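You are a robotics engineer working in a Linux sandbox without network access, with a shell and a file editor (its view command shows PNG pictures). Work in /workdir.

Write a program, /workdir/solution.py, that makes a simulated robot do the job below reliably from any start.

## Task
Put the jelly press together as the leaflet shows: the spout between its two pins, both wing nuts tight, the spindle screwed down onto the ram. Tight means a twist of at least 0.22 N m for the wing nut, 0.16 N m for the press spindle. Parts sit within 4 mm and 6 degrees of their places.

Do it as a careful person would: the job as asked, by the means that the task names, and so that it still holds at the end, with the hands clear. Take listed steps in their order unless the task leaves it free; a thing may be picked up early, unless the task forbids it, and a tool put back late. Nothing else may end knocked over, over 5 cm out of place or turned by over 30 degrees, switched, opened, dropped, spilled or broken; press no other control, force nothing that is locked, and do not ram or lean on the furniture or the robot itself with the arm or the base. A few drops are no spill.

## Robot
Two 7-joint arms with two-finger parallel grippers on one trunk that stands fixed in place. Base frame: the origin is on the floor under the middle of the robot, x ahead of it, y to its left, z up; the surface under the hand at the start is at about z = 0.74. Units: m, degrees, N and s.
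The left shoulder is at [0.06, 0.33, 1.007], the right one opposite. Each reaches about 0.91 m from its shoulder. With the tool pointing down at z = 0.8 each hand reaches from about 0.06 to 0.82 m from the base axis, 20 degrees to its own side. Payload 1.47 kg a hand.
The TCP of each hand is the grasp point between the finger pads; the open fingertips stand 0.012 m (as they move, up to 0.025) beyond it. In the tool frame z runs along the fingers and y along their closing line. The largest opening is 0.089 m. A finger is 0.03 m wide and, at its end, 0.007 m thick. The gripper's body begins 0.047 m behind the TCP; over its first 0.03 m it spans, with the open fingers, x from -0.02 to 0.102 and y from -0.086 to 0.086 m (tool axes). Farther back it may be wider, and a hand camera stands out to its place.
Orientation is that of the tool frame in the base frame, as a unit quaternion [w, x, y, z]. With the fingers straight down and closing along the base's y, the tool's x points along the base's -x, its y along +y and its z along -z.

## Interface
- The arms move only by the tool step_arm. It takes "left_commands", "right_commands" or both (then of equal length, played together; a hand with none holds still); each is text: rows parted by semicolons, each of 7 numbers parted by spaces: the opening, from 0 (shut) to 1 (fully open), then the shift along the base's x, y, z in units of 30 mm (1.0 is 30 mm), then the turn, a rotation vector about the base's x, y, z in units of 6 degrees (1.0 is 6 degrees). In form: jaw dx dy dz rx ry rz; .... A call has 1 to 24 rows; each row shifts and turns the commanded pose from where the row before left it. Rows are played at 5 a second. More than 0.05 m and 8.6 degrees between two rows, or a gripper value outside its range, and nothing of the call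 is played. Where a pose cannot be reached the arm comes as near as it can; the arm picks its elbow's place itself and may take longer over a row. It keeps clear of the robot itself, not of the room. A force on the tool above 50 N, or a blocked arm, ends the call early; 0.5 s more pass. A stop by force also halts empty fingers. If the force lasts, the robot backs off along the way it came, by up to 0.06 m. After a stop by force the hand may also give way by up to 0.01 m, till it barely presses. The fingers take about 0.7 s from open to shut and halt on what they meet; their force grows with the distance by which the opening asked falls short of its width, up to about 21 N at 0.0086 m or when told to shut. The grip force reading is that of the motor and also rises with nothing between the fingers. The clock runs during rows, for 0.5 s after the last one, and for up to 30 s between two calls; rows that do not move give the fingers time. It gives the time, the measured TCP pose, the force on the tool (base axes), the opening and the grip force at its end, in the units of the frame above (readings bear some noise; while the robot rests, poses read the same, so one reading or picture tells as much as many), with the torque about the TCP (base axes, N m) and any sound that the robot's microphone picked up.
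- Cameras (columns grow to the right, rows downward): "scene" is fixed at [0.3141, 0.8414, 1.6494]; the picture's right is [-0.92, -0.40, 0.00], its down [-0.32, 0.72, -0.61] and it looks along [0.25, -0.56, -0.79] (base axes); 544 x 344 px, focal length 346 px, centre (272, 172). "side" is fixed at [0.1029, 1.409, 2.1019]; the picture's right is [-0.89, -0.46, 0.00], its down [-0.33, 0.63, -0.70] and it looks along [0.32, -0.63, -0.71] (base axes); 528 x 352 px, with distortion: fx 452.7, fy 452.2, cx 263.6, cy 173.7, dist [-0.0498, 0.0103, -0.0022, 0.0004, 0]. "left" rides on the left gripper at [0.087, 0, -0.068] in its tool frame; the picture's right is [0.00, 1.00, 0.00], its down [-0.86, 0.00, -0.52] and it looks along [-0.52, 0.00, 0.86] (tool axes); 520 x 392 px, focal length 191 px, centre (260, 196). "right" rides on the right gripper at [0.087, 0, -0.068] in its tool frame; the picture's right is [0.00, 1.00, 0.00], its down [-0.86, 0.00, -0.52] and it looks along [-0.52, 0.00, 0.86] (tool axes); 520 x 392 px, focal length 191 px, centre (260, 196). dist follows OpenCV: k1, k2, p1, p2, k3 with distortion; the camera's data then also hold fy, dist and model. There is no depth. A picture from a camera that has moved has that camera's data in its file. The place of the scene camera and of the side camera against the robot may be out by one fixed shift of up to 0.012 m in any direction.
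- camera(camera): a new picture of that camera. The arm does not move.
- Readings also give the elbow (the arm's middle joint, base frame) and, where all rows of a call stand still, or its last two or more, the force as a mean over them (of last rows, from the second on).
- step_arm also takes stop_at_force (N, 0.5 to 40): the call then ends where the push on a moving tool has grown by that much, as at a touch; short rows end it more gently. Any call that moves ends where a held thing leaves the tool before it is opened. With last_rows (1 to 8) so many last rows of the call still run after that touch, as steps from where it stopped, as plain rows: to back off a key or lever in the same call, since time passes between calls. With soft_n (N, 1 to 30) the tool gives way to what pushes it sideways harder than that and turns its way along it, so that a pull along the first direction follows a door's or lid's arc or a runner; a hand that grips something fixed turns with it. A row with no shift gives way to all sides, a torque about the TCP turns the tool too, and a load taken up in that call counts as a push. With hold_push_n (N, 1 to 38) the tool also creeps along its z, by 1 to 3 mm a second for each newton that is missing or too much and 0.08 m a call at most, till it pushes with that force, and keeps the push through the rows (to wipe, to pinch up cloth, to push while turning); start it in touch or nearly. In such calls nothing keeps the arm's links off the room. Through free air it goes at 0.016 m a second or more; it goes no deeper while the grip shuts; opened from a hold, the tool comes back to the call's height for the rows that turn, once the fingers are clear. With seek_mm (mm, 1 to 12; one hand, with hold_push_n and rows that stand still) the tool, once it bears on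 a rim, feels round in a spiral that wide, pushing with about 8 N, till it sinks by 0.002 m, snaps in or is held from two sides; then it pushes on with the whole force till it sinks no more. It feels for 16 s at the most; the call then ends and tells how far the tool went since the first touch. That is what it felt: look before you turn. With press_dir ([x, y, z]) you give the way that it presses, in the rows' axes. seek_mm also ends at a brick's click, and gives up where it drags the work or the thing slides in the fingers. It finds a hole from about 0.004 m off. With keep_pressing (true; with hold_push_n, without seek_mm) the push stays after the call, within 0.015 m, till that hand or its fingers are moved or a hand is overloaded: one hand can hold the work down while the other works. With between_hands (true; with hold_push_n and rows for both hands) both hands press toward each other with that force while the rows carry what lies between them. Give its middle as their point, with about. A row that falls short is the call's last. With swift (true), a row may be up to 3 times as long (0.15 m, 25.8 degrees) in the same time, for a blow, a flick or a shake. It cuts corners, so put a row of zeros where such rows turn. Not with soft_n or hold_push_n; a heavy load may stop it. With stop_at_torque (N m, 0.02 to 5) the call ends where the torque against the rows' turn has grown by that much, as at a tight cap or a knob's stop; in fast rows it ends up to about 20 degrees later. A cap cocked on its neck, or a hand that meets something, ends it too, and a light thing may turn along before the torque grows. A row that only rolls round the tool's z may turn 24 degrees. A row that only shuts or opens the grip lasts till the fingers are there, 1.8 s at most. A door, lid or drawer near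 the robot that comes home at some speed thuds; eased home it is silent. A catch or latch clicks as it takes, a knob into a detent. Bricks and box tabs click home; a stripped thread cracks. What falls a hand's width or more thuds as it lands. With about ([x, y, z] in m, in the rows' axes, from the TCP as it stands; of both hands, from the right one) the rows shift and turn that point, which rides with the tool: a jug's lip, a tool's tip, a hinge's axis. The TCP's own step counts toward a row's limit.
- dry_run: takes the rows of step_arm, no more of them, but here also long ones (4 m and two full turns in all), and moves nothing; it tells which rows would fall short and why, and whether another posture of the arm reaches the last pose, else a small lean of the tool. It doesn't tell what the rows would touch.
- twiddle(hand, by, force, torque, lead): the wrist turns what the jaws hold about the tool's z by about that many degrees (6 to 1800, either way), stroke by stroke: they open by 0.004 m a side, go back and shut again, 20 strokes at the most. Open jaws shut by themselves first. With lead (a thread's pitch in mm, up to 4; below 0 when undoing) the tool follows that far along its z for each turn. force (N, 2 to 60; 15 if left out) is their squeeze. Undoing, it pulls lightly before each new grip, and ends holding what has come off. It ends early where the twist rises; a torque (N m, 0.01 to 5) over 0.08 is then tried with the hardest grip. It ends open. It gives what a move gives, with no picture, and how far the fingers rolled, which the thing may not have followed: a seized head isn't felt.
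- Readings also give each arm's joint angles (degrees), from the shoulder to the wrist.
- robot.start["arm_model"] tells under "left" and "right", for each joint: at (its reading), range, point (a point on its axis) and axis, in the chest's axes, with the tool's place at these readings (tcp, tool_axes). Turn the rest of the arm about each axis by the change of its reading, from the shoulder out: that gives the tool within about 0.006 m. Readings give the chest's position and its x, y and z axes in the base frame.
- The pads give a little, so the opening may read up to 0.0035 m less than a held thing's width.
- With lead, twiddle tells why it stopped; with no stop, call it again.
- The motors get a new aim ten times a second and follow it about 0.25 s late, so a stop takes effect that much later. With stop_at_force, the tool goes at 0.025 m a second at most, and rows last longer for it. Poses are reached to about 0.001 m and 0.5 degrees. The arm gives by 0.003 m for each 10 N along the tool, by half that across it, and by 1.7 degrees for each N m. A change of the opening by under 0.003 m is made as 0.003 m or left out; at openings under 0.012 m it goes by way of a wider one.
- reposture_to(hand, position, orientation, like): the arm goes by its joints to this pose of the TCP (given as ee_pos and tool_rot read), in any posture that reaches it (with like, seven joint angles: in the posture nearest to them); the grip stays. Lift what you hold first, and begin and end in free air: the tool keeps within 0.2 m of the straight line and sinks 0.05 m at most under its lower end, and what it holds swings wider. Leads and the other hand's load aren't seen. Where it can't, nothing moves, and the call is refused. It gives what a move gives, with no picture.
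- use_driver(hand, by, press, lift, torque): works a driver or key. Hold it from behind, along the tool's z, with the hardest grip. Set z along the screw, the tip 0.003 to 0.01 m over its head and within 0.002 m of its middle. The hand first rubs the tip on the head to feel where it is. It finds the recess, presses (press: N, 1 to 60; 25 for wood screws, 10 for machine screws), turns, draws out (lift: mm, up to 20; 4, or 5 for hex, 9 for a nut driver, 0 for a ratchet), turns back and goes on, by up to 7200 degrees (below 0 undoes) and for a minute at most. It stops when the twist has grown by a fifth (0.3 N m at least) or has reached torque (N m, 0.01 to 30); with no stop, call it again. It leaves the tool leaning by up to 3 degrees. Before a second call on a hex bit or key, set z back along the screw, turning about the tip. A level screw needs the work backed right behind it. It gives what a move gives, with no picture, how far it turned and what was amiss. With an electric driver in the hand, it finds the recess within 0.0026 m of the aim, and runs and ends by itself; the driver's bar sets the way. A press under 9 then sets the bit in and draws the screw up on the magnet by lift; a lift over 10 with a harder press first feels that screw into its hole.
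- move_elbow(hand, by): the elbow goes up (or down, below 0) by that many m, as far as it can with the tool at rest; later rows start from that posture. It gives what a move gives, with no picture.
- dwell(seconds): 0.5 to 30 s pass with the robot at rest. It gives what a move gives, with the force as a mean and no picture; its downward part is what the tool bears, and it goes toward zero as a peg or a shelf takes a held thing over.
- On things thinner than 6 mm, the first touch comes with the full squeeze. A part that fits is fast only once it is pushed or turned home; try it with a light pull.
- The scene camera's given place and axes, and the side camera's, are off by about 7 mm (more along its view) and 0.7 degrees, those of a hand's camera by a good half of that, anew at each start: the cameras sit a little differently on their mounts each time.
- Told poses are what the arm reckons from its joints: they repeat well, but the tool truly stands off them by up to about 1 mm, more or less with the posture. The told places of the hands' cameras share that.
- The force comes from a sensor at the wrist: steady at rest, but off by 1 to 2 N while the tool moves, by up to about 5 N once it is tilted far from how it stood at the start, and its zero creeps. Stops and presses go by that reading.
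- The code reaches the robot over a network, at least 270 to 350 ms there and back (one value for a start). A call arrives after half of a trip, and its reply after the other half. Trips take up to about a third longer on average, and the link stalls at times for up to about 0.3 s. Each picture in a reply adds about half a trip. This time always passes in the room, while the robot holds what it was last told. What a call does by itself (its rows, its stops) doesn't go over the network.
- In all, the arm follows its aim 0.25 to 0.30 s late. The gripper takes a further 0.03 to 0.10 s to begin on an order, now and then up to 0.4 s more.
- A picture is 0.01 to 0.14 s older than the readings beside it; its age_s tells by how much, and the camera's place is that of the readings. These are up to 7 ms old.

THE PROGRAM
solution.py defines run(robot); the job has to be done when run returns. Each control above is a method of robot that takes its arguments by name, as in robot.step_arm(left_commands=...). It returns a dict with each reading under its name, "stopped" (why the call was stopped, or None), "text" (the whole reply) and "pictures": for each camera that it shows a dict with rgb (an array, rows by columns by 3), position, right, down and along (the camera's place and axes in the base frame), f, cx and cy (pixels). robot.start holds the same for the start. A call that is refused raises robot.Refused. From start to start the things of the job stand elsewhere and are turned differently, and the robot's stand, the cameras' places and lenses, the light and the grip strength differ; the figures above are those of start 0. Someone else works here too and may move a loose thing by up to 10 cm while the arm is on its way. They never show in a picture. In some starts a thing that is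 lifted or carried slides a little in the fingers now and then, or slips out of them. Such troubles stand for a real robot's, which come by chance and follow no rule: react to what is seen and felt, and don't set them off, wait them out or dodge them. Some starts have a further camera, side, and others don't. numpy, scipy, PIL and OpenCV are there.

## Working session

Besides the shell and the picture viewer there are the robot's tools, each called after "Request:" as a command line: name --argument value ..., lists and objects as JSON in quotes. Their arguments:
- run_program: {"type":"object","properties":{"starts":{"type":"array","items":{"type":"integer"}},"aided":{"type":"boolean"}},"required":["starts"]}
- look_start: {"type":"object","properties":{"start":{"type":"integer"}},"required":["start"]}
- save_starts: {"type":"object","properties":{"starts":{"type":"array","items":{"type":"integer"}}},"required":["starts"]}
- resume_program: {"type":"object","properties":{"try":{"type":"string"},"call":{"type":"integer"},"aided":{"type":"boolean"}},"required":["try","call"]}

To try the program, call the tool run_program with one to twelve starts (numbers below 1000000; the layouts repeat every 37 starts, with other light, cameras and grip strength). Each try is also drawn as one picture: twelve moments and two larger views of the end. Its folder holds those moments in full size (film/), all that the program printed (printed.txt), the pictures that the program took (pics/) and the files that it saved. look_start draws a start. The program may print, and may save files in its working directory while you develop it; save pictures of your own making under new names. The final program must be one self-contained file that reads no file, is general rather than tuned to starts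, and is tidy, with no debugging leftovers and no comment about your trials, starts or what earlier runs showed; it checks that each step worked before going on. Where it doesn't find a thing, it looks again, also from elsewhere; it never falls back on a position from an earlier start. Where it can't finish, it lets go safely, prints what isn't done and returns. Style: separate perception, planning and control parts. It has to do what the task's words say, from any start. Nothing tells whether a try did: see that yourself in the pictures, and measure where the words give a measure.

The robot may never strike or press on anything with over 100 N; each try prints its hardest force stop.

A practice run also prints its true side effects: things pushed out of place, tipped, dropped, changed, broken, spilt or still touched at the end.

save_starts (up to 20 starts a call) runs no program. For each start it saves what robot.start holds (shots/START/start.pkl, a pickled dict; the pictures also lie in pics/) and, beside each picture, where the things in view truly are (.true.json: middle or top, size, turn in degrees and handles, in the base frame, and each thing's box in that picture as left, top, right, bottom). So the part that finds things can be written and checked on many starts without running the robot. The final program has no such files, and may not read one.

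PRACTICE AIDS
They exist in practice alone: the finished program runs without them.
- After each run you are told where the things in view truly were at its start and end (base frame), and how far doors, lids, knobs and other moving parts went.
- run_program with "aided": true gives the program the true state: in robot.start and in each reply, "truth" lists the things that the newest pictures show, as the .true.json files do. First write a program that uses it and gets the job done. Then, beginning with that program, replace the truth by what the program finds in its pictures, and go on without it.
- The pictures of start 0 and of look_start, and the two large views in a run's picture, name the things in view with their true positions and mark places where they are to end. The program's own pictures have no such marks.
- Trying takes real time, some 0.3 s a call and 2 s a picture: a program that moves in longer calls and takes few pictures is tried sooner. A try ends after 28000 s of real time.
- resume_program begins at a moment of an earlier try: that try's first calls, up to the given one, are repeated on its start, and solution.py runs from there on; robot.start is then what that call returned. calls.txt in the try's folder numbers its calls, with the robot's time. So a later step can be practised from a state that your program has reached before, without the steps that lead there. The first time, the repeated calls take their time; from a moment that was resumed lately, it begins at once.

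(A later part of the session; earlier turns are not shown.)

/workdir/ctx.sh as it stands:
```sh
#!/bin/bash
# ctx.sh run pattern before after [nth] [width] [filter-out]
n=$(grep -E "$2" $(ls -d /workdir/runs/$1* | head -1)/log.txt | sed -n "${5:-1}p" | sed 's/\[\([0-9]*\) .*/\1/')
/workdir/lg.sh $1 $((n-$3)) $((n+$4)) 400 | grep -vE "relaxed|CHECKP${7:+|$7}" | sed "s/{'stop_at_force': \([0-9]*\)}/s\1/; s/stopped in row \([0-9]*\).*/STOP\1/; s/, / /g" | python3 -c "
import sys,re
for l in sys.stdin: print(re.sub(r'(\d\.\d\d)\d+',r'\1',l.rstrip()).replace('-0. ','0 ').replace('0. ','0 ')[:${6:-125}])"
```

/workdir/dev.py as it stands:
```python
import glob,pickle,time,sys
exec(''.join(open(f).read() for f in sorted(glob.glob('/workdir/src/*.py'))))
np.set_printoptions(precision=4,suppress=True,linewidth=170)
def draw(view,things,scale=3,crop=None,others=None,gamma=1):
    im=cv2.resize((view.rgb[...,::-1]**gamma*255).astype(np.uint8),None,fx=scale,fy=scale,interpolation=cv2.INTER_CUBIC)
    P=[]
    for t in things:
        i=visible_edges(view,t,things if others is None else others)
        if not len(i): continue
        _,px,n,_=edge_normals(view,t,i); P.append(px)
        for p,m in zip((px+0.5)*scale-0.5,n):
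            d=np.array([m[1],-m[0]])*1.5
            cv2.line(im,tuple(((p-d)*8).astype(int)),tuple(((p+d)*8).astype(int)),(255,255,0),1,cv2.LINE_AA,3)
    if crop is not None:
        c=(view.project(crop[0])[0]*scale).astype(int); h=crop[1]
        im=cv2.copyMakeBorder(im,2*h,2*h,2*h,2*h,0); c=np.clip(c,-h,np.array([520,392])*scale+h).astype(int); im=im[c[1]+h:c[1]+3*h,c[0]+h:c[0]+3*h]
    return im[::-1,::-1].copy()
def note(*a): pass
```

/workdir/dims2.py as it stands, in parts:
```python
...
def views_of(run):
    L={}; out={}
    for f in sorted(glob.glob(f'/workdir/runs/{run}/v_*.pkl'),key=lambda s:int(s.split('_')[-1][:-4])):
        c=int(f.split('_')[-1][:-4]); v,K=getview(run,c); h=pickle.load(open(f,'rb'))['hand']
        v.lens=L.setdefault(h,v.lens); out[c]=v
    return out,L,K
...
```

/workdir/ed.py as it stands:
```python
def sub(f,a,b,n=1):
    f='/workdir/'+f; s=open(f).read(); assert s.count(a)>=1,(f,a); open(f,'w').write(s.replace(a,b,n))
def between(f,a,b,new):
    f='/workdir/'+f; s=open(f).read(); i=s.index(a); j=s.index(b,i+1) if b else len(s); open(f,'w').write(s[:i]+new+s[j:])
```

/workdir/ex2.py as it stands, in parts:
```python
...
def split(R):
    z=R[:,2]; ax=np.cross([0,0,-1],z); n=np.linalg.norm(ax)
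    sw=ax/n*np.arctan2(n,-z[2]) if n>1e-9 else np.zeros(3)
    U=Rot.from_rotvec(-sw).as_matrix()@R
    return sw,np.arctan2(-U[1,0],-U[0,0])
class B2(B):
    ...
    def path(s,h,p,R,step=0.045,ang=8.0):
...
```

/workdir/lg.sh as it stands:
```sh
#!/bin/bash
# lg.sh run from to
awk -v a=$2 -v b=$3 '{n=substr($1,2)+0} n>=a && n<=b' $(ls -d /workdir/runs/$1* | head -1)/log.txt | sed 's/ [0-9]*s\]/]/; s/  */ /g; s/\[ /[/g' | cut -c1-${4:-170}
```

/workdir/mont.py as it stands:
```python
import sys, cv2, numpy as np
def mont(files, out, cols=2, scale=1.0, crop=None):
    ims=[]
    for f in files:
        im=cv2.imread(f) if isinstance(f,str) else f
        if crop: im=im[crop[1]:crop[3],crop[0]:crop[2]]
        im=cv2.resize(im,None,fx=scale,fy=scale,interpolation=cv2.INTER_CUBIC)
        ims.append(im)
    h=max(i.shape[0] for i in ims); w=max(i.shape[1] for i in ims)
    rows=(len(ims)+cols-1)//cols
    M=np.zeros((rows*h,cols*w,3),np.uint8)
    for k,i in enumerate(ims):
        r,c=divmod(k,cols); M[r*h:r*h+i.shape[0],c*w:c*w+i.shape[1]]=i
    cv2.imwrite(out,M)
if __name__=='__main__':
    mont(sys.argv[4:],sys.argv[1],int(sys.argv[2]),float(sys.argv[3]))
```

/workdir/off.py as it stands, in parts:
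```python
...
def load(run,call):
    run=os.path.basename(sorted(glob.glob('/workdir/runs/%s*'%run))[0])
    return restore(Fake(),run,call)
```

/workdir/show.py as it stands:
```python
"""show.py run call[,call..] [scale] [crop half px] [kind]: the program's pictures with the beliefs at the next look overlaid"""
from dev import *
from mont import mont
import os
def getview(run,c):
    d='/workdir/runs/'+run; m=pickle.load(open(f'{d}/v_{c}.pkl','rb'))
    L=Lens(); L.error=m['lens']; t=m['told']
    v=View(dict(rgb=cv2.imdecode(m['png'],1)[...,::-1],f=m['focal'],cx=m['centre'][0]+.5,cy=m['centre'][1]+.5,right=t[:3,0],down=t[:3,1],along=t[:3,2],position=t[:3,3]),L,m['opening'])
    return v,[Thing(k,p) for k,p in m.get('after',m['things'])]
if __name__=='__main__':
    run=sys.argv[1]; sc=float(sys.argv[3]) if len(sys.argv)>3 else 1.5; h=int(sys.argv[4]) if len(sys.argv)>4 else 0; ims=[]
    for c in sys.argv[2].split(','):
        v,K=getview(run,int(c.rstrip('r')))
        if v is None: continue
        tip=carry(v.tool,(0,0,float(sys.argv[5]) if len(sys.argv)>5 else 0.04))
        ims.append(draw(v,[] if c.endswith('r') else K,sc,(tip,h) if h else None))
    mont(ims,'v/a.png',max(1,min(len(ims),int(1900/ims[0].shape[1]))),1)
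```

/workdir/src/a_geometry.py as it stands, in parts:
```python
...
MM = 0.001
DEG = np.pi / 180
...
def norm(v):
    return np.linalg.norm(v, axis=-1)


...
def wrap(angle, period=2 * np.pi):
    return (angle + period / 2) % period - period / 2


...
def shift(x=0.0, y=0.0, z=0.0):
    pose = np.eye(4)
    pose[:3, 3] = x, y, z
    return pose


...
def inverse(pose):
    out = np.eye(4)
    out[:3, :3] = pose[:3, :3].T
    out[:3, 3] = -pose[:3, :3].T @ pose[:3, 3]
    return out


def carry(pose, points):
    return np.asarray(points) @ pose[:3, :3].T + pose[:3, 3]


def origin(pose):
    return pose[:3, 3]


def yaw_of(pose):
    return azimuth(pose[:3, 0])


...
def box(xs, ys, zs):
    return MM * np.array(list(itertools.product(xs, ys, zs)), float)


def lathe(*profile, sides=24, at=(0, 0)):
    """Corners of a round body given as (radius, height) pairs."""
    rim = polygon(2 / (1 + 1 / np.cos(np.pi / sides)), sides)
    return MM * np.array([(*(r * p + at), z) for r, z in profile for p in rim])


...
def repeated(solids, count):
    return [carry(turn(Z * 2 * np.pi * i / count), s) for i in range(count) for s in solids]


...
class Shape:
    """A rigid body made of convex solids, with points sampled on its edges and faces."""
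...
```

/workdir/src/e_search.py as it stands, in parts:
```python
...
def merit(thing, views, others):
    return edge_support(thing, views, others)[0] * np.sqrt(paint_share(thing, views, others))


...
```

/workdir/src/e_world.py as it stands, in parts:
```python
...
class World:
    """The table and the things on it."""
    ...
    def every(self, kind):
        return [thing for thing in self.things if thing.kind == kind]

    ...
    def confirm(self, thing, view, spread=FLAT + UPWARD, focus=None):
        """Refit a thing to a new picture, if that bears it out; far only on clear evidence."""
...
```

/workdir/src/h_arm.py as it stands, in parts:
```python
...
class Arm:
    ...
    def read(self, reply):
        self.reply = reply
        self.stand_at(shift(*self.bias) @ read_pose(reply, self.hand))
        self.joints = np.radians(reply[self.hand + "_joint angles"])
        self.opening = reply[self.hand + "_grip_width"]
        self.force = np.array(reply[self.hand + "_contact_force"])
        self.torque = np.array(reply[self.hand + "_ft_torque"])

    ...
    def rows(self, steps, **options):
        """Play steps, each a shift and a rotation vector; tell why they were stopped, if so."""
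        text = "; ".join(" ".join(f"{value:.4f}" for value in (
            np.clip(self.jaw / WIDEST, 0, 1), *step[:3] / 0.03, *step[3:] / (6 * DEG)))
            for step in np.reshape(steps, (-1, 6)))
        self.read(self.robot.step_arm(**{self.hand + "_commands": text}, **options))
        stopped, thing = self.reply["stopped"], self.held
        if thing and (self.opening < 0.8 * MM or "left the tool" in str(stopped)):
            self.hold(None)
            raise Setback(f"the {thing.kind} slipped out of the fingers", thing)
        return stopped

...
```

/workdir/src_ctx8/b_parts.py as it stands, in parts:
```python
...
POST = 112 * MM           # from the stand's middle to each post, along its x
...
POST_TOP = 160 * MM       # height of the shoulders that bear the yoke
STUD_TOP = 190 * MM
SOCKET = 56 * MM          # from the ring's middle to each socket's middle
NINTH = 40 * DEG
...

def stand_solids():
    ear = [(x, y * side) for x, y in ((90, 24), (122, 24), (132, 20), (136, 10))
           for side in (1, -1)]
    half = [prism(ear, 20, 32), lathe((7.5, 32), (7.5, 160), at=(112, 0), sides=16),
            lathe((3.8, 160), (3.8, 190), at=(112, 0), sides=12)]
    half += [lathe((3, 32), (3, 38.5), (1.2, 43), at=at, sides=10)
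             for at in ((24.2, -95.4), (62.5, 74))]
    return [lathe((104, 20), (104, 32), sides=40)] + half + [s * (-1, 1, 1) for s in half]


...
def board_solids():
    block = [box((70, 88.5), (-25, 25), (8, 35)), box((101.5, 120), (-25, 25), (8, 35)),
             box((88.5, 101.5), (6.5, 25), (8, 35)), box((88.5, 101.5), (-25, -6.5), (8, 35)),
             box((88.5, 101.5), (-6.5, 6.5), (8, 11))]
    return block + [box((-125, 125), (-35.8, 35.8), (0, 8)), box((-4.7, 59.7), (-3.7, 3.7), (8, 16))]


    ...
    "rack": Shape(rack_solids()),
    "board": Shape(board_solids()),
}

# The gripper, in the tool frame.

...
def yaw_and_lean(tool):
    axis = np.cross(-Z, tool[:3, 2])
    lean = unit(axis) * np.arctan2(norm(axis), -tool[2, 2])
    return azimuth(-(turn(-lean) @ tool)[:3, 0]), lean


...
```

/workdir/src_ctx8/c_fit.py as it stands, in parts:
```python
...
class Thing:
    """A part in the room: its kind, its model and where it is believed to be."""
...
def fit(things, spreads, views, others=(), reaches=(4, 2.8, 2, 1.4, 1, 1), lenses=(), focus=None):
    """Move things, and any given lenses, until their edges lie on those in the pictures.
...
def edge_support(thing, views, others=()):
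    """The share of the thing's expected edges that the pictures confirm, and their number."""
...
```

```bash
cd /workdir; ./ctx.sh 036_start238 "TAKE.*washer" 0 14 1 150; ./ctx.sh 036_start229 "TAKE.*washer" 0 9 1 150; ./ctx.sh 036_start223 "TAKE.*washer" 0 22 1 150
```

```text
[640] . l reposture_to {'position': [0.30 0.55 1.08] 'orientation': [0.00 0.90 -0.42 -0.00] 'like': [-42.35 -29.42 0.0 125.68 -0.27 83.97 -92.36]} p [
[640] TAKE right washer [0.59 -0.24 0.75] tilt 0 lean 0 width 0.02 opening 0.04
[641] . r 15x[291.1 304.2 0 0 0.1 -65.1] p [590.6 -245. 1080.5] F [0.0 0.8 0.2] T [-0.12 -0.01 0.0] w43.6 g0
[642] confirm washer 0.80 [0.42 0.43 0 ] 0.82 [0.78 0.8 -0.02] [0 0 0.]
[643] . r 18x[0.7 -0.3 -285.6 -0.1 -0.1 -0.1] p [591.2 -245.7 794.7] F [-0.3 0.4 -0.3] T [-0.06 -0.06 0.01] w43.6 g0
[644] confirm washer 0.53 [-0.52 -0.55 0.00] 0.67 [-1.32 -0.90 -0.63] [0 0 0.]
[645] . r 3x[-1.1 -0.5 -4.7 -0.1 -0.1 -0.1] p [590.6 -246.3 790.6] F [-0.1 0.6 0.0] T [-0.09 -0.04 0.0] w43.6 g0
[646] . r 5x[-0.5 0.1 -10 0 -0.1 -0.1] s6 p [589.9 -246.1 780.5] F [0.2 0.3 -0.1] T [-0.06 0.02 0.0] w43.6 g0
[647] . r 3x[0 0 0 0 0 0.] p [589.8 -246.1 780.5] F [0.1 0.3 -0.2] T [-0.04 0.0 0.01] w0.0 g22
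[648] . r 3x[0 0 0 0 0 0.] p [589.9 -246.1 780.5] F [0.1 0.3 -0.2] T [-0.04 -0.01 0.0] w43.6 g0
[649] . r 4x[0 0 13.4 0 0 0 ] p [589.6 -245.8 794. ] F [-0.4 0.4 0.0] T [-0.07 -0.09 0.0] w43.6 g0
[649] LOST the washer was not gripped well
[650] . r 10x[20.5 -0.4 52.6 0.3 0.2 15.3] p [610.2 -246.2 846.2] F [0.2 0.3 0.1] T [-0.05 0.01 0.0] w88.8 g0
[652] . r 16x[-20 19.8 30.2 -0.2 0 89.8] p [590.5 -227.2 876.8] F [-0.3 0.6 -0.1] T [-0.09 -0.06 0.0] w88.8 g0
[654] . r 13x[0 0 182.9 0 0 0 ] p [589.5 -227.2 1060.2] F [-0.4 0.5 -0.1] T [-0.09 -0.09 -0.01] w88.8 g0
[479] confirm yoke 0.62 [0.06 0.04 0.01] 0.68 [0.03 -0.39 0.86] [-0.33 -0.45 -0.16]
[479] SEATED yoke True [-0.45 -0.13 0.87 ] [-0.46 0.32 -0.16]
[479] TAKE left washer [0.46 -0.10 0.75] tilt 0 lean 0 width 0.02 opening 0.04
[480] . l 16x[-142.6 -428.8 20 -0.1 -0.1 61.7] p [465.1 -108. 975.5] F [-1.1 -0.1 0.2] T [0.02 -0.15 -0.01] w44.7 g0
[481] confirm washer 0.84 [0.03 -0.00 0 ] 0.84 [0.02 0.01 -0.15 ] [0 0 0.]
[482] . l 13x[0.6 -0.3 -180.5 -0.2 0 0 ] p [465. -108. 794.1] F [-1.0 -0.2 0.0] T [0.04 -0.13 -0.01] w44.7 g0
[483] confirm washer 0.57 [0.10 -0.08 -0.00] 0.64 [-1.13 0.37 -1.31] [0 0 0.]
[484] . l 3x[-0.6 0.4 -5. 0.1 0.2 0 ] p [465.2 -107.7 789.3] F [-1.0 0.1 0.2] T [-0.01 -0.12 -0.01] w44.7 g0
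[485] . l 4x[-0.8 0.1 -9.5 0.2 0.3 0 ] s6 p [465.1 -107.6 780.1] F [-0.8 0.0 0.1] T [0.01 -0.11 -0.01] w44.7 g0
[486] . l 3x[0 0 0 0 0 0.] p [464.8 -107.9 780.8] F [-1.0 0.4 2.5] T [0.04 -0.12 0.0] w21.9 g28
[487] . l 9x[0 0 30 0 0 0.] s15 p [464.6 -107.7 809.7] F [-0.9 0.1 -0.3] T [0.0 -0.1 -0.02] w21.9 g28
[488] inhand washer 0.53 0.73 [0 0 -1.] [0 0 -0.]
[528] confirm yoke 0.55 [0.00 -0.03 0.00] 0.62 [-0.26 0.12 0.85] [0.37 0.12 0.20]
[528] SEATED yoke True [-0.19 -0.29 0.85] [-0.12 0.37 0.20]
[528] TAKE left washer [0.60 -0.1 0.75] tilt 0 lean 0 width 0.02 opening 0.04
[529] . l 19x[-73.5 -393.4 20 0 0.3 -120 ] p [592.7 -92.7 976.2] F [0.1 1.1 -0.5] T [-0.17 0.01 -0.01] w42.9 g0
[530] confirm washer 0.86 [0.12 -0.04 0 ] 0.86 [0.17 -0.07 -0.09] [0 0 0.]
[531] . l 13x[8.9 -7. -181.6 -0.2 0 0 ] p [602. -99.7 793.8] F [0.5 0.7 -0.5] T [-0.12 0.07 0.01] w42.9 g0
[532] confirm washer 0.50 [-0.66 0.17 0.00] 0.61 [-1.84 0.65 -0.81] [0 0 0.]
[533] . l 3x[-1.6 0.4 -4.2 0 0.1 0 ] p [600 -99.5 789.5] F [0.2 1.0 -0.4] T [-0.16 0.02 0.0] w42.9 g0
[534] . l 4x[0.4 0.2 -9.2 0.1 0.1 0 ] s6 p [601. -99.3 780.6] F [0.4 1.3 -0.1] T [-0.21 0.06 0.0] w42.9 g0
[535] . l 3x[0 0 0 0 0 0.] p [600.9 -99.3 780.9] F [0.4 1.2 -0.4] T [-0.19 0.06 -0.01] w21.7 g28
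[536] . l 9x[0 0 30 0 0 0.] s15 p [600.4 -99.1 810.7] F [-0.2 1.6 -0.7] T [-0.25 -0.03 0.0] w21.7 g28
[537] inhand washer 0.53 0.68 [0 0 -1.] [0 0 0.]
[538] . l 22x[56. 444.4 172.9 0 0.1 -52.2] p [656.6 344.3 983.7] F [0.3 1.2 0.0] T [-0.2 0.05 0.0] w21.7 g28
[539] . l 3x[10 68.1 -0.2 -0.1 -0.2 -7.7] p [666.9 412.5 983.5] F [0.0 0.8 -0.8] T [-0.13 -0.01 0.01] w21.7 g28
[540] inhand washer 0.58 0.62 [0 0 0.7] [0 0 -0.]
[540] confirm stand 0.27 [-0.00 0.10 0 ] 0.30 [0.48 0.24 0.05] [0 0 0.78]
[540] off [-0.25 0.04 41.34] [0.17 -0.02 -0.02]
[541] . l 3x[0.2 -0.2 0 -0.1 0.2 0 ] p [666.8 412.4 983.4] F [0.0 0.7 -1.0] T [-0.13 0.0 0.0] w21.7 g28
[542] . l 4x[0.3 -0.1 -7.2 0 0.1 0.1] s4 p [666.9 412.3 975.9] F [0.2 1.1 -0.6] T [-0.18 0.03 0.0] w21.7 g28
[543] inhand washer 0.62 0.61 [0 0 0.] [0 0 0.]
[543] confirm stand 0.27 [0.00 -0.08 0 ] 0.28 [0.63 -0.25 -0.05] [0 0 0.56]
[543] off [0.02 0.30 34.34] [0.17 -0.02 -0.06]
[544] . l 3x[-0.2 -0.1 0 -0.1 0.2 0.1] p [667.1 412.4 976. ] F [0.2 1.4 -0.8] T [-0.22 0.04 0.0] w21.7 g28
[545] . l 6x[-0.4 -0.2 -16.4 0.3 -0.3 0.1] s4 p [666.2 411.8 959.5] F [0.0 1.3 -0.8] T [-0.21 -0.01 0.01] w21.7 g28
[546] inhand washer 0.65 0.64 [0 0 0.] [0 0 -0.]
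[546] confirm stand 0.24 [-0.02 -0.05 0 ] 0.28 [0.64 -0.81 -0.08] [0 0 0.66]
[546] off [-0.24 0.41 17.68] [0.08 0.00 -0.23]
[547] . l 3x[-0.2 -0.4 0.3 -0.1 0.1 0.2] s4 p [666.2 411.8 959.6] F [-0.1 0.9 -0.9] T [-0.15 -0.01 0.0] w21.7 g27
[548] . l 12x[0 0 -14.8 0 0 0 ] s4 p [666.2 411.9 954.3] F [-0.4 1.4 -0.4] T [-0.13 -0.03 0.0] w21.7 g28 STOP7
[548] LEFT 9.48
[549] . l 3x[0 0 2.5 0 0 0 ] p [666.4 411.3 956.7] F [0.1 1.0 -0.9] T [-0.16 0.01 0.0] w21.7 g28
[550] . l 3x[-1.1 0.1 0 0 -0.1 0.3] p [665. 411.8 956.9] F [-0.4 1.0 -1.1] T [-0.17 -0.06 0.01] w21.7 g28
```

```bash
cd /workdir; python show.py 036_start238 644r,644,651r 4 150 0.04; cp v/a.png v/b.png; python show.py 036_start223 532r,532,546r,546 4 150 0.04; python - <<'E'
import cv2,numpy as np
a=cv2.imread('/workdir/v/b.png');b=cv2.imread('/workdir/v/a.png')
w=max(a.shape[1],b.shape[1]); p=lambda x:cv2.copyMakeBorder(x,0,0,0,w-x.shape[1],0)
cv2.imwrite('/workdir/v/a.png',cv2.resize(np.vstack([p(a),p(b)]),None,fx=1.3,fy=1.3))
E
```

```text
(no output)
```

View /workdir/v/a.png

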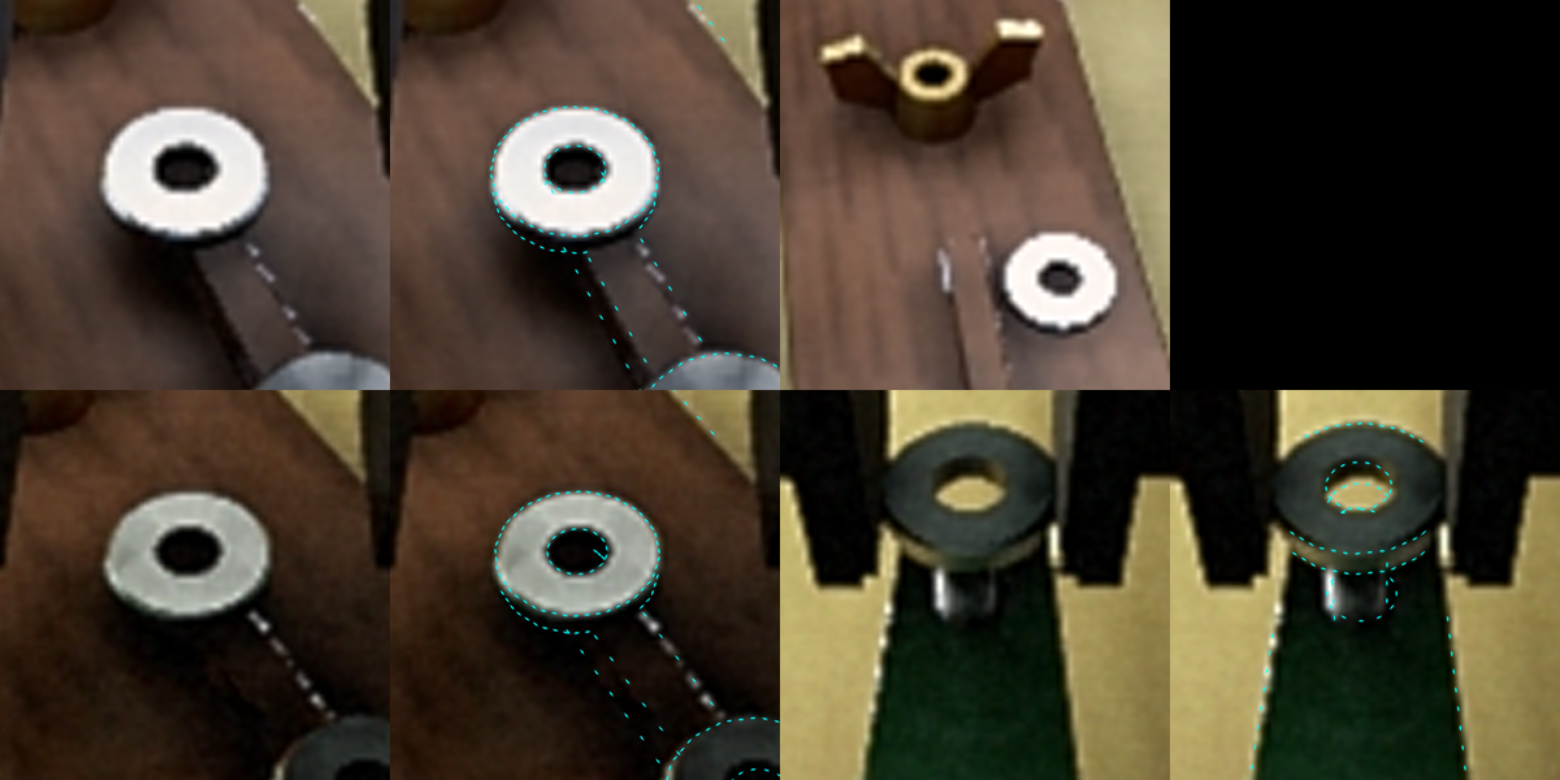

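```bash
cd /workdir; grep -E "off \[" runs/036_start229/log.txt | awk -F'[][ ]' '$2>488 && $2<640' | cut -c1-60 | head -14; grep -E "LEFT" runs/036_start229/log.txt | awk -F'[][ ]' '$2>488' | tr '\n' ' ' | cut -c1-600; python - <<'E'
import json,glob
d=json.load(open(glob.glob('/workdir/shots/0/pics/*scene.true.json')[0]))
for t in (d['things'] if isinstance(d,dict) else d):
    if any(k in t['name'] for k in('washer','nut','yoke','stand')): print({k:v for k,v in t.items() if k in('name','size','centre')})
E
cat > q2.py <<'E'
import sys
from show import *
ims=[];ims2=[]
for run,c in [a.split(':') for a in sys.argv[1:]]:
    run=os.path.basename(glob.glob('/workdir/runs/'+run+'*')[0])
    v,K=getview(run,int(c)); st=[t for t in K if t.kind=='stand'][0]
    p=min((carry(st.pose,(x,0,0.186)) for x in (POST,-POST)),key=lambda p:norm(p-origin(v.tool)))
    ims.append(draw(v,[],7,(p,150))); ims2.append(draw(v,K,7,(p,150)))
mont(ims+ims2,'v/a.png',len(ims),1)
E
```

```text
[517 109s]    off [ 0.548 -0.128 42.482] [ 0.021 -0.009 -0.0
[520 109s]    off [-0.851  0.971 33.884] [ 0.012  0.002 -0.0
[523 109s]    off [ 0.257 -0.899 18.07 ] [ 0.023 -0.006 -0.0
[561 112s]    off [ 0.269 -0.124 44.089] [ 0.113  0.041 -0.2
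[564 112s]    off [-1.534 -0.609 34.602] [ 0.022  0.028 -0.7
[567 112s]    off [ 0.301  0.333 17.832] [-0.31  -0.279  0.1
[601 115s]    off [-0.22   0.232 31.022] [ 0.26   0.026 -0.1
[604 115s]    off [ 0.129 -0.601 22.914] [-0.293  0.047  0.3
[607 115s]    off [0.251 0.296 7.144] [ 0.073  0.363 -0.123]
[525 109s] LEFT 2.070 [569 112s] LEFT -0.368 [609 115s] LEFT 0.246 [719 116s] LEFT 5.867 [827 118s] LEFT -0.787 
{'name': 'jelly press stand', 'centre': [0.703, 0.205, 0.835], 'size': [0.272, 0.212, 0.19]}
{'name': 'press yoke', 'centre': [0.504, 0.225, 0.751], 'size': [0.256, 0.036, 0.022]}
{'name': 'thick washer', 'centre': [0.608, -0.244, 0.758], 'size': [0.022, 0.022, 0.004]}
```

```bash
cd /workdir; python q2.py 036_start223:540 036_start223:543 036_start229:517 036_start229:520 036_start229:564 036_start229:604
```

```text
(no output)
```

View /workdir/v/a.png

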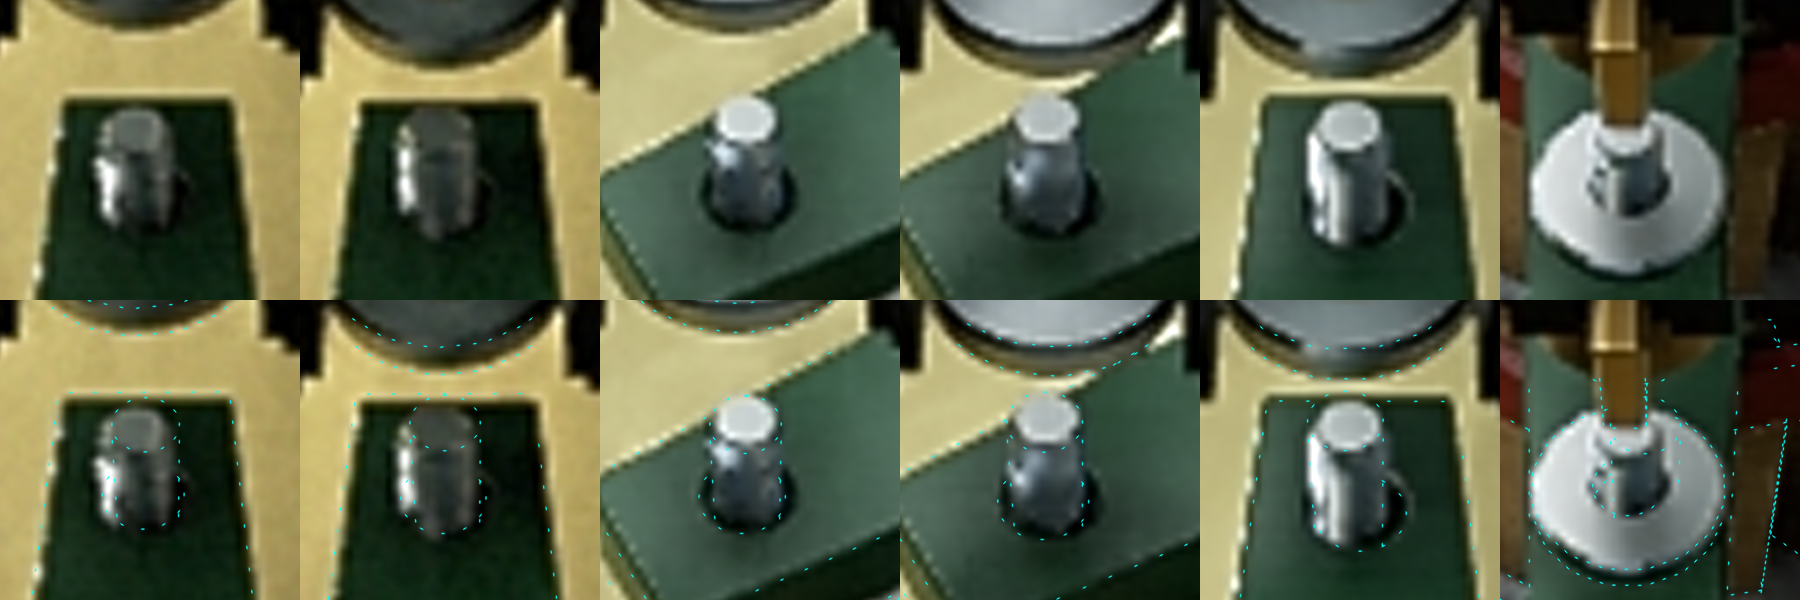

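```bash
cd /workdir; for r in 238 229 223; do echo == $r; n=$(grep -E "TAKE.*yoke" runs/036_start$r/log.txt | head -1 | sed 's/\[\([0-9]*\) .*/\1/'); m=$(grep -E "SEATED yoke" runs/036_start$r/log.txt | head -1 | sed 's/\[\([0-9]*\) .*/\1/'); ./lg.sh 036_start$r $n $m 130 | grep -E "TAKE|confirm stand|LOST|SEATED" | sed -E 's/([0-9]\.[0-9]{2})[0-9]+/\1/g'; ./lg.sh 036_start$r $n $m | grep LEFT | awk '{printf "%.0f ", $3}'; echo; done
```

```text
== 238
[486] SEATED ram True [-0.19 0.22 -0.16] [-0.52 0.20 0.00]
[486] TAKE left yoke [0.48 0.15 0.75] tilt 0 lean 0 width 0.03 opening 0.05
[498] confirm stand 0.26 [0.24 0.19 0. ] 0.35 [0.77 1.45 -0.05] [0. 0. 0.73]
[501] confirm stand 0.33 [0.26 0.34 0. ] 0.35 [0.46 0.83 -0.06] [0. 0. 0.64]
[504] confirm stand 0.30 [-0.00 -0.08 0. ] 0.29 [-0.04 0.00 0.01] [0. 0. 0.46]
[578] LOST the yoke does not go in
[613] TAKE left yoke [0.48 0.15 0.75] tilt 0 lean 0 width 0.03 opening 0.05
[625] confirm stand 0.36 [0.49 0.23 0. ] 0.38 [0.82 0.50 0.38] [0. 0. 0.22]
[628] confirm stand 0.31 [-0.21 0.43 -0. ] 0.33 [-0.23 0.93 0.11] [0. 0. -0.32]
[631] confirm stand 0.32 [0.01 0.11 0. ] 0.32 [0.06 0.29 0.06] [0. 0. -0.29]
[636] SEATED yoke True [-0.35 0.44 1.42] [0.11 0.39 -0.09]
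30 30 30 30 30 30 30 29 30 30 29 22 23 24 19 21 21 23 22 23 22 23 20 20 20 2 1 
== 229
[456] TAKE left yoke [0.34 0.33 0.75] tilt 0 lean 0 width 0.03 opening 0.05
[468] confirm stand 0.33 [0.13 -0.23 0. ] 0.34 [0.17 -0.54 0.34] [0. 0. -0.19]
[471] confirm stand 0.34 [0.19 -0.15 0. ] 0.35 [0.17 -0.64 0.31] [0. 0. 0.02]
[474] confirm stand 0.30 [0.02 -0.20 0.00] 0.32 [0.18 -0.64 0.33] [0. 0. 0.03]
[479] SEATED yoke True [-0.45 -0.13 0.87 ] [-0.46 0.32 -0.16]
[479] TAKE left washer [0.46 -0.10 0.75] tilt 0 lean 0 width 0.02 opening 0.04
1 
== 223
[505] SEATED ram True [0.01 0.01 -0.00] [0. -0.00 0. ]
[505] TAKE left yoke [0.46 0.31 0.75] tilt 0 lean 0 width 0.03 opening 0.05
[517] confirm stand 0.24 [0.45 0.07 0. ] 0.32 [0.95 0.44 0.23] [0. 0. -0.7]
[520] confirm stand 0.30 [0.01 -0.00 0. ] 0.31 [-0.01 -0.08 0.08] [0. 0. 0.41]
[523] confirm stand 0.27 [-0.10 0.17 0. ] 0.27 [-0.15 0.16 0.11] [0. 0. 0.29]
[528] SEATED yoke True [-0.19 -0.29 0.85] [-0.12 0.37 0.20]
[528] TAKE left washer [0.60 -0.1 0.75] tilt 0 lean 0 width 0.02 opening 0.04
1 
```

```bash
cd /workdir; for r in runs/0[12]* runs/03[016]*; do [ -f $r/log.txt ] || continue; t=$(grep -c "TAKE" $r/log.txt); s=$(grep -E "slipped|MOVED" $r/log.txt | sed -E 's/^\[([0-9]+) [0-9]+s\] /\1:/; s/LOST the //; s/ slipped out of the fingers/-OUT/; s/inhand ([a-z]+) [0-9.]+ [0-9.]+ \[ *([-0-9.]+) +([-0-9.]+) +([-0-9.]+) *\].*/\1(\2,\3,\4)/' | tr '\n' ' '); [ $t -gt 3 ] && echo "$(basename $r) takes=$t $s"; done | cut -c1-330
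```

```text
012_start117 takes=8 
018_start117 takes=18 
020_start38 takes=8 43:pan(-2.325,0.723,3.444) 45:pan(1.028,-0.614,0.799) 51:pan(-0.71,0.167,-0.864) 70:ring(-0.821,-0.022,-0.355) 92:stave(0.326,0.626,-0.775) 95:stave(-0.688,-0.941,-0.551) 117:stave(0.332,0.405,-0.721) 120:stave(0.035,-0.919,-0.546) 123:stave(-0.053,-0.457,-0.252) 143:stave(-0.059,0.662,-0.055) 146:stave(0.358
020_start39 takes=10 44:pan(-2.606,1.29,3.098) 46:pan(0.074,-0.214,0.882) 49:pan(-0.787,-0.08,0.38) 52:pan(0.316,0.149,-0.964) 78:ring(-0.2,1.038,0.332) 79:ring-OUT 95:ring(-0.186,0.903,0.39) 97:ring(-0.15,-0.644,5.811) 119:ring(0.436,-0.571,5.005) 140:stave(-0.614,-0.12,0.133) 142:stave(-0.152,0.065,-0.648) 166:stave(-1.046,-0.
021_start38 takes=12 43:pan(-1.2,0.8,2.) 113:stave(-0.,-0.,-1.6) 159:stave-OUT 
021_start42 takes=18 46:pan(-0.9,-0.6,2.5) 185:stave(-0.,-0.,-2.) 
021_start44 takes=12 46:pan(-0.9,-0.2,1.1) 99:stave(0.,0.,2.6) 237:stave(-0.,0.1,4.) 278:stave(-0.,0.1,2.1) 
021_start46 takes=16 46:pan(-1.1,-0.6,2.6) 142:stave(-0.,-0.,2.6) 165:stave(0.,-0.,5.9) 
036_start222 takes=15 48:pan(-1.3,0.8,2.5) 51:pan(-0.1,0.4,4.) 95:stave(0.,-0.,-1.8) 100:stave(-0.,-0.,3.5) 103:stave(0.,-0.,4.1) 
036_start223 takes=24 55:pan(-1.9,0.5,2.1) 566:washer(0.,-0.,-2.) 
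036_start229 takes=24 55:pan(-0.6,-0.5,3.) 81:ring(-0.1,-0.7,9.) 104:stave(-0.,-0.,4.1) 151:stave(-0.,0.,3.1) 180:stave(0.,-0.,8.3) 274:stave(-0.,-0.,2.1) 275:stave-OUT 297:stave-OUT 324:stave(0.,0.,4.1) 489:washer-OUT 711:nut(-0.,0.,2.2) 
036_start238 takes=25 47:pan(-0.9,0.7,1.6) 404:hoop(-1.9,0.1,1.6) 
036_start241 takes=17 51:pan(-0.9,-0.7,1.7) 140:stave(-0.,-0.,-1.7) 
036_start255 takes=13 59:pan(-0.4,-0.2,2.6) 324:stave(1.5,-0.,-1.1) 373:stave(-0.,0.,4.4) 
```

```bash
cd /workdir; cat > p1.py <<'E'
from ed import *
sub('src/b_parts.py','''def stand_solids():
''','''def stud_solids():
    return repeated([lathe((4, 160), (4, 185), (3, 190), at=(112, 0), sides=16)], 2)


def stand_solids():
''')
sub('src/b_parts.py','''lathe((7.5, 32), (7.5, 160), at=(112, 0), sides=16),
            lathe((3.8, 160), (3.8, 190), at=(112, 0), sides=12)]''','''lathe((7.5, 32), (7.5, 160), at=(112, 0), sides=16)]''')
sub('src/b_parts.py','''    return [lathe((104, 20), (104, 32), sides=40)] + half + [s * (-1, 1, 1) for s in half]''',
'''    plate = lathe((104, 20), (104, 32), sides=40)
    return [plate] + half + [s * (-1, 1, 1) for s in half] + stud_solids()''')
sub('src/b_parts.py','''    "board": Shape(board_solids()),
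}
''','''    "board": Shape(board_solids()),
}
STUDS = Shape(stud_solids(), 1.2 * MM)
''')
sub('src/b_parts.py','''STUD_TOP = 190 * MM
''','')
E
python p1.py; grep -n STUD_TOP src/*; cat > q3.py <<'E'
import sys
from show import *
ims=[];ims2=[]
def studs(v,K):
    st=[t for t in K if t.kind=='stand'][0]; others=[t for t in K if t is not st]
    spread=np.diag([MM,MM,0,0,0,0.2*DEG])
    rivals=[Thing('stand',shift(*o)@st.pose,STUDS) for o in box((-1.5,0,1.5),(-1.5,0,1.5),(0,))]
    for r in rivals: fit([r],[spread],[v],others,(1.4,1.4,1,1))
    sup=[edge_support(r,[v],others) for r in rivals]; i=int(np.argmax([s[0] for s in sup]))
    p=min(((x,0,0.186) for x in (POST,-POST)),key=lambda p:norm(carry(st.pose,p)-origin(v.tool)))
    print('%.2f %d'%sup[i],'start %.2f'%edge_support(Thing('stand',st.pose,STUDS),[v],others)[0],((carry(rivals[i].pose,p)-carry(st.pose,p))/MM).round(1)[:2],'world',(carry(rivals[i].pose,p)/MM).round(1)[:2],'agree',sum(norm(carry(r.pose,p)-carry(rivals[i].pose,p))<.5*MM for r in rivals))
    return rivals[i],others,carry(st.pose,p)
for run,cs in [a.split(':') for a in sys.argv[1:]]:
  for c in cs.split(','):
    run=os.path.basename(glob.glob('/workdir/runs/'+run+'*')[0])
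    v,K=getview(run,int(c)); print(run,c,end=' ')
    t,o,p=studs(v,K)
    ims.append(draw(v,[t],7,(p,110),others=o))
mont(ims,'v/a.png',8,1)
E
for r in runs/0[12]*; do grep -lE "TAKE.*washer" $r/log.txt 2>/dev/null; done; python q3.py 036_start223:540,543,546,592,595,598 036_start229:517,520,523,561,564,567,601,604
```

```text
runs/021_start42/log.txt
runs/022_start42/log.txt
036_start223 540 0.73 45 start 0.49 [-1.3 -0.9] world [665.7 411.7] agree 1
036_start223 543 0.67 49 start 0.51 [-1.2  0.3] world [665.7 412.8] agree 1
036_start223 546 0.68 20 start 0.43 [-0.5 -1.6] world [665.8 410.1] agree 1
036_start223 592 0.64 42 start 0.49 [2.1 0.3] world [670.9 188. ] agree 1
036_start223 595 0.65 50 start 0.49 [-1.9  1. ] world [666.8 188.7] agree 1
036_start223 598 0.68 17 start 0.62 [0.2 0.1] world [669.  187.9] agree 1
036_start229 517 0.64 95 start 0.61 [-0.7  0.8] world [604.9 209.7] agree 1
036_start229 520 0.66 93 start 0.64 [-0.3  0.3] world [605.4 209.2] agree 1
036_start229 523 0.67 65 start 0.57 [-0.3  1.6] world [605.3 210.5] agree 1
036_start229 561 0.77 49 start 0.72 [-0.2  0.2] world [610.8 433. ] agree 2
036_start229 564 0.80 49 start 0.68 [ 0.2 -0.6] world [610.7 433.2] agree 2
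036_start229 567 0.63 23 start 0.50 [ 0.3 -0.2] world [610.7 433.5] agree 1
036_start229 601 0.61 40 start 0.39 [-1.6 -0.3] world [605.5 209.5] agree 1
036_start229 604 0.66 34 start 0.32 [-1.8 -0.9] world [605.3 208.8] agree 1
```

View /workdir/v/a.png

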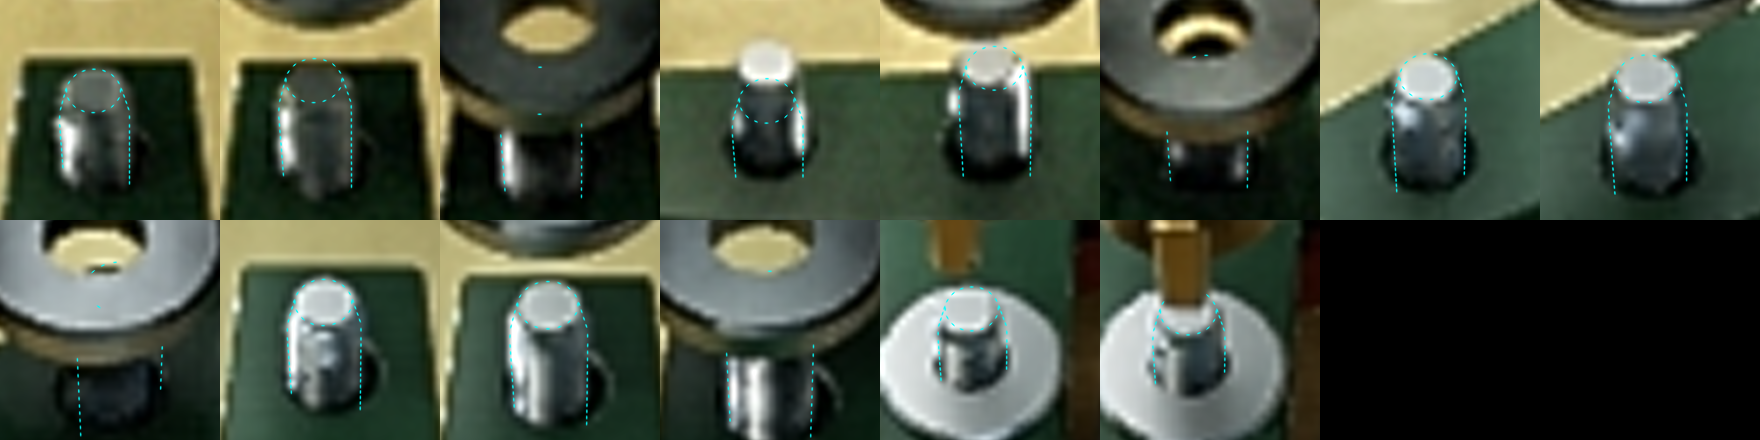

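```bash
cd /workdir; cat > q4.py <<'E'
import sys,re
from show import *
for run in sys.argv[2:]:
    run=os.path.basename(glob.glob('/workdir/runs/'+run+'*')[0]); print(run)
    log=open(f'runs/{run}/log.txt').read()
    a=int(re.findall(r'\[(\d+) \d+s\] TAKE \w+ '+('hoop' if sys.argv[1]=='stand' else 'washer'),log)[0]); ref=None
    cs=sorted(int(f.split('_')[-1][:-4]) for f in glob.glob(f'runs/{run}/v_*.pkl'))
    n=0
    for c in cs:
        if c<a or n>11: continue
        v,K=getview(run,c); w=World(); w.things=K
        st=w.every(sys.argv[1])[0]
        if norm((origin(v.tool)-st.middle)[:2])>0.15: continue
        if ref is None: ref=st.pose
        st.pose=ref; n+=1
        w.confirm(st,v); d=inverse(ref)@st.pose
        print('  ',c,pickle.load(open(f'runs/{run}/v_{c}.pkl','rb'))['hand'][0],'yaw %4.0f'%np.degrees(wrap(yaw_and_lean(v.tool)[0]-yaw_of(ref))),'%.2f'%merit(st,[v],K),edge_support(st,[v],K)[1],(origin(d)/MM).round(1),'%.1f'%np.degrees(yaw_of(d)), 'ends',((carry(st.pose,[(POST,0,0),(-POST,0,0)])-carry(ref,[(POST,0,0),(-POST,0,0)]))[:,:2]/MM).round(1).ravel() if sys.argv[1]=='yoke' else '')
E
python q4.py stand 036_start238 036_start229 036_start223; python q4.py yoke 036_start229 036_start223
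```

```text
036_start238
   429 l yaw  -80 0.32 397 [-0.8  0.6  0. ] -0.1 ends 
   432 l yaw  -80 0.26 340 [-1.   0.5  0. ] -0.0 ends 
   435 l yaw  -80 0.23 309 [-0.7  0.4  0. ] 0.0 ends 
   440 l yaw  -80 0.21 334 [-0.8  0.4  0. ] 0.0 ends 
   475 l yaw  -60 0.30 406 [-1.   0.2  0. ] -0.3 ends 
   478 l yaw  -60 0.29 403 [-0.8  0.2  0. ] -0.2 ends 
   481 l yaw  -60 0.28 395 [-0.9  0.2  0. ] -0.2 ends 
   486 l yaw  -61 0.22 307 [-0.7  0.3  0. ] -0.2 ends 
   498 l yaw    0 0.45 125 [-2.   0.9 -0.3] 0.9 ends 
   501 l yaw    1 0.48 121 [-2.1  1.1  0.6] -0.2 ends 
   504 l yaw    1 0.46 105 [-1.5  1.1  0.3] -0.1 ends 
   606 l yaw -150 0.33 394 [-0.2  0.   0. ] -0.2 ends 
036_start229
   388 l yaw    0 0.25 180 [-0.5  0.1  0. ] -0.1 ends 
   400 l yaw   80 0.29 352 [-0.   0.2 -0. ] 0.1 ends 
   403 l yaw   80 0.30 320 [-0.1 -0.1  0. ] 0.1 ends 
   406 l yaw   80 0.31 282 [-0.3 -0.   0. ] 0.2 ends 
   411 l yaw   80 0.28 302 [-0.2  0.1  0. ] 0.0 ends 
   443 l yaw  180 0.37 291 [ 0.1 -0.2 -0. ] 0.2 ends 
   446 l yaw -180 0.37 247 [ 0.2 -0.  -0. ] 0.1 ends 
   449 l yaw -180 0.35 250 [0.3 0.  0. ] 0.0 ends 
   454 l yaw -180 0.29 276 [ 0.1  0.4 -0. ] -0.1 ends 
   468 l yaw   -0 0.27 104 [-0.2 -0.1  0. ] -0.1 ends 
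   471 l yaw   -0 0.35 104 [-0.2 -0.2  0. ] 0.0 ends 
   474 l yaw   -0 0.35 105 [-1.8  0.3  1.5] 0.0 ends 
036_start223
   414 l yaw    1 0.36 241 [ 0. -0.  0.] 0.1 ends 
   450 l yaw -100 0.28 396 [0.  0.2 0. ] -0.3 ends 
   453 l yaw -100 0.24 353 [0.1 0.  0. ] -0.2 ends 
   456 l yaw  -99 0.21 321 [-0.3  0.   0. ] -0.3 ends 
   461 l yaw -100 0.23 349 [-0.2 -0.1  0. ] -0.2 ends 
   494 l yaw -180 0.29 298 [-0.1  0.4 -0. ] -0.3 ends 
   497 l yaw -180 0.30 262 [0.1 0.3 0. ] -0.4 ends 
   500 l yaw -180 0.28 280 [ 0. -0.  0.] -0.2 ends 
   505 l yaw -180 0.26 279 [-0.  -0.2 -0. ] -0.2 ends 
   517 l yaw   -0 0.38 113 [-0.5  0.9  0.2] -0.7 ends 
   520 l yaw   -1 0.38 104 [0.  0.4 0. ] -0.2 ends 
   523 l yaw   -1 0.35 103 [-0.1  0.3  0. ] -0.0 ends 
036_start229
   479 l yaw   -0 0.64 217 [0.6 0.1 0. ] -0.0 ends [-0.   0.6 -0.2  0.6]
   491 l yaw -178 0.64 133 [ 0.1 -0.   0. ] -0.2 ends [ 0.5  0.  -0.4  0.1]
   493 l yaw   92 0.55 247 [ 0.6 -0.1  0. ] -0.1 ends [ 0.2  0.6 -0.   0.6]
   517 l yaw   60 0.62 340 [0.7 0.1 0. ] -0.1 ends [ 0.2  0.7 -0.3  0.7]
   520 l yaw   60 0.60 338 [ 0.7 -0.   0. ] -0.1 ends [ 0.2  0.7 -0.1  0.7]
   523 l yaw   60 0.57 321 [0.6 0.2 0. ] -0.1 ends [-0.   0.6 -0.3  0.6]
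   528 l yaw   60 0.56 304 [0.6 0.1 0. ] -0.0 ends [-0.1  0.6 -0.2  0.6]
   561 l yaw   -0 0.58 133 [ 0.3 -0.   0. ] 0.1 ends [-0.2  0.3  0.3  0.3]
   564 l yaw   -0 0.59 125 [0.9 0.3 0.1] 0.0 ends [-0.3  0.9 -0.3  0.9]
   567 l yaw    1 0.57 91 [ 0.3 -0.1  0. ] 0.2 ends [-0.3  0.3  0.6  0.3]
   572 l yaw    1 0.60 96 [ 0.3 -0.2  0. ] 0.2 ends [-0.2  0.3  0.6  0.3]
   601 l yaw   -0 0.32 50 [ 0.4 -0.   0. ] 0.0 ends [0.  0.4 0.1 0.4]
036_start223
   528 l yaw   -0 0.58 233 [0.3 0.  0. ] 0.0 ends [ 0.1 -0.3 -0.  -0.3]
   540 l yaw  180 0.52 152 [ 0.5  0.2 -0. ] -0.1 ends [-0.  -0.5  0.5 -0.5]
   543 l yaw  180 0.50 150 [ 0.5  0.2 -0. ] -0.2 ends [-0.2 -0.5  0.6 -0.5]
   546 l yaw -180 0.47 121 [0.9 0.6 0.5] 0.2 ends [ 1.  -0.9  0.3 -0.9]
   554 l yaw -179 0.50 129 [ 0.8  0.5 -0.1] 0.0 ends [ 0.5 -0.8  0.4 -0.8]
   592 l yaw  -89 0.65 294 [ 0.7  0.3 -0. ] -0.1 ends [ 0.1 -0.7  0.6 -0.7]
   595 l yaw  -89 0.62 277 [ 0.6  0.4 -0. ] -0.1 ends [ 0.1 -0.6  0.6 -0.6]
   598 l yaw  -89 0.55 241 [ 0.7  0.3 -0. ] -0.2 ends [-0.1 -0.7  0.7 -0.7]
   708 l yaw -150 0.58 325 [ 0.3  0.5 -0. ] -0.2 ends [ 0.1 -0.3  0.9 -0.3]
   710 l yaw  -30 0.60 331 [ 0.4  0.3 -0. ] 0.1 ends [ 0.4 -0.4  0.2 -0.4]
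   712 l yaw  -30 0.56 271 [0.2 0.2 0. ] 0.0 ends [ 0.3 -0.2  0.1 -0.2]
   714 l yaw -150 0.53 284 [1.5 0.8 1.1] -0.2 ends [ 0.4 -1.5  1.2 -1.5]
```

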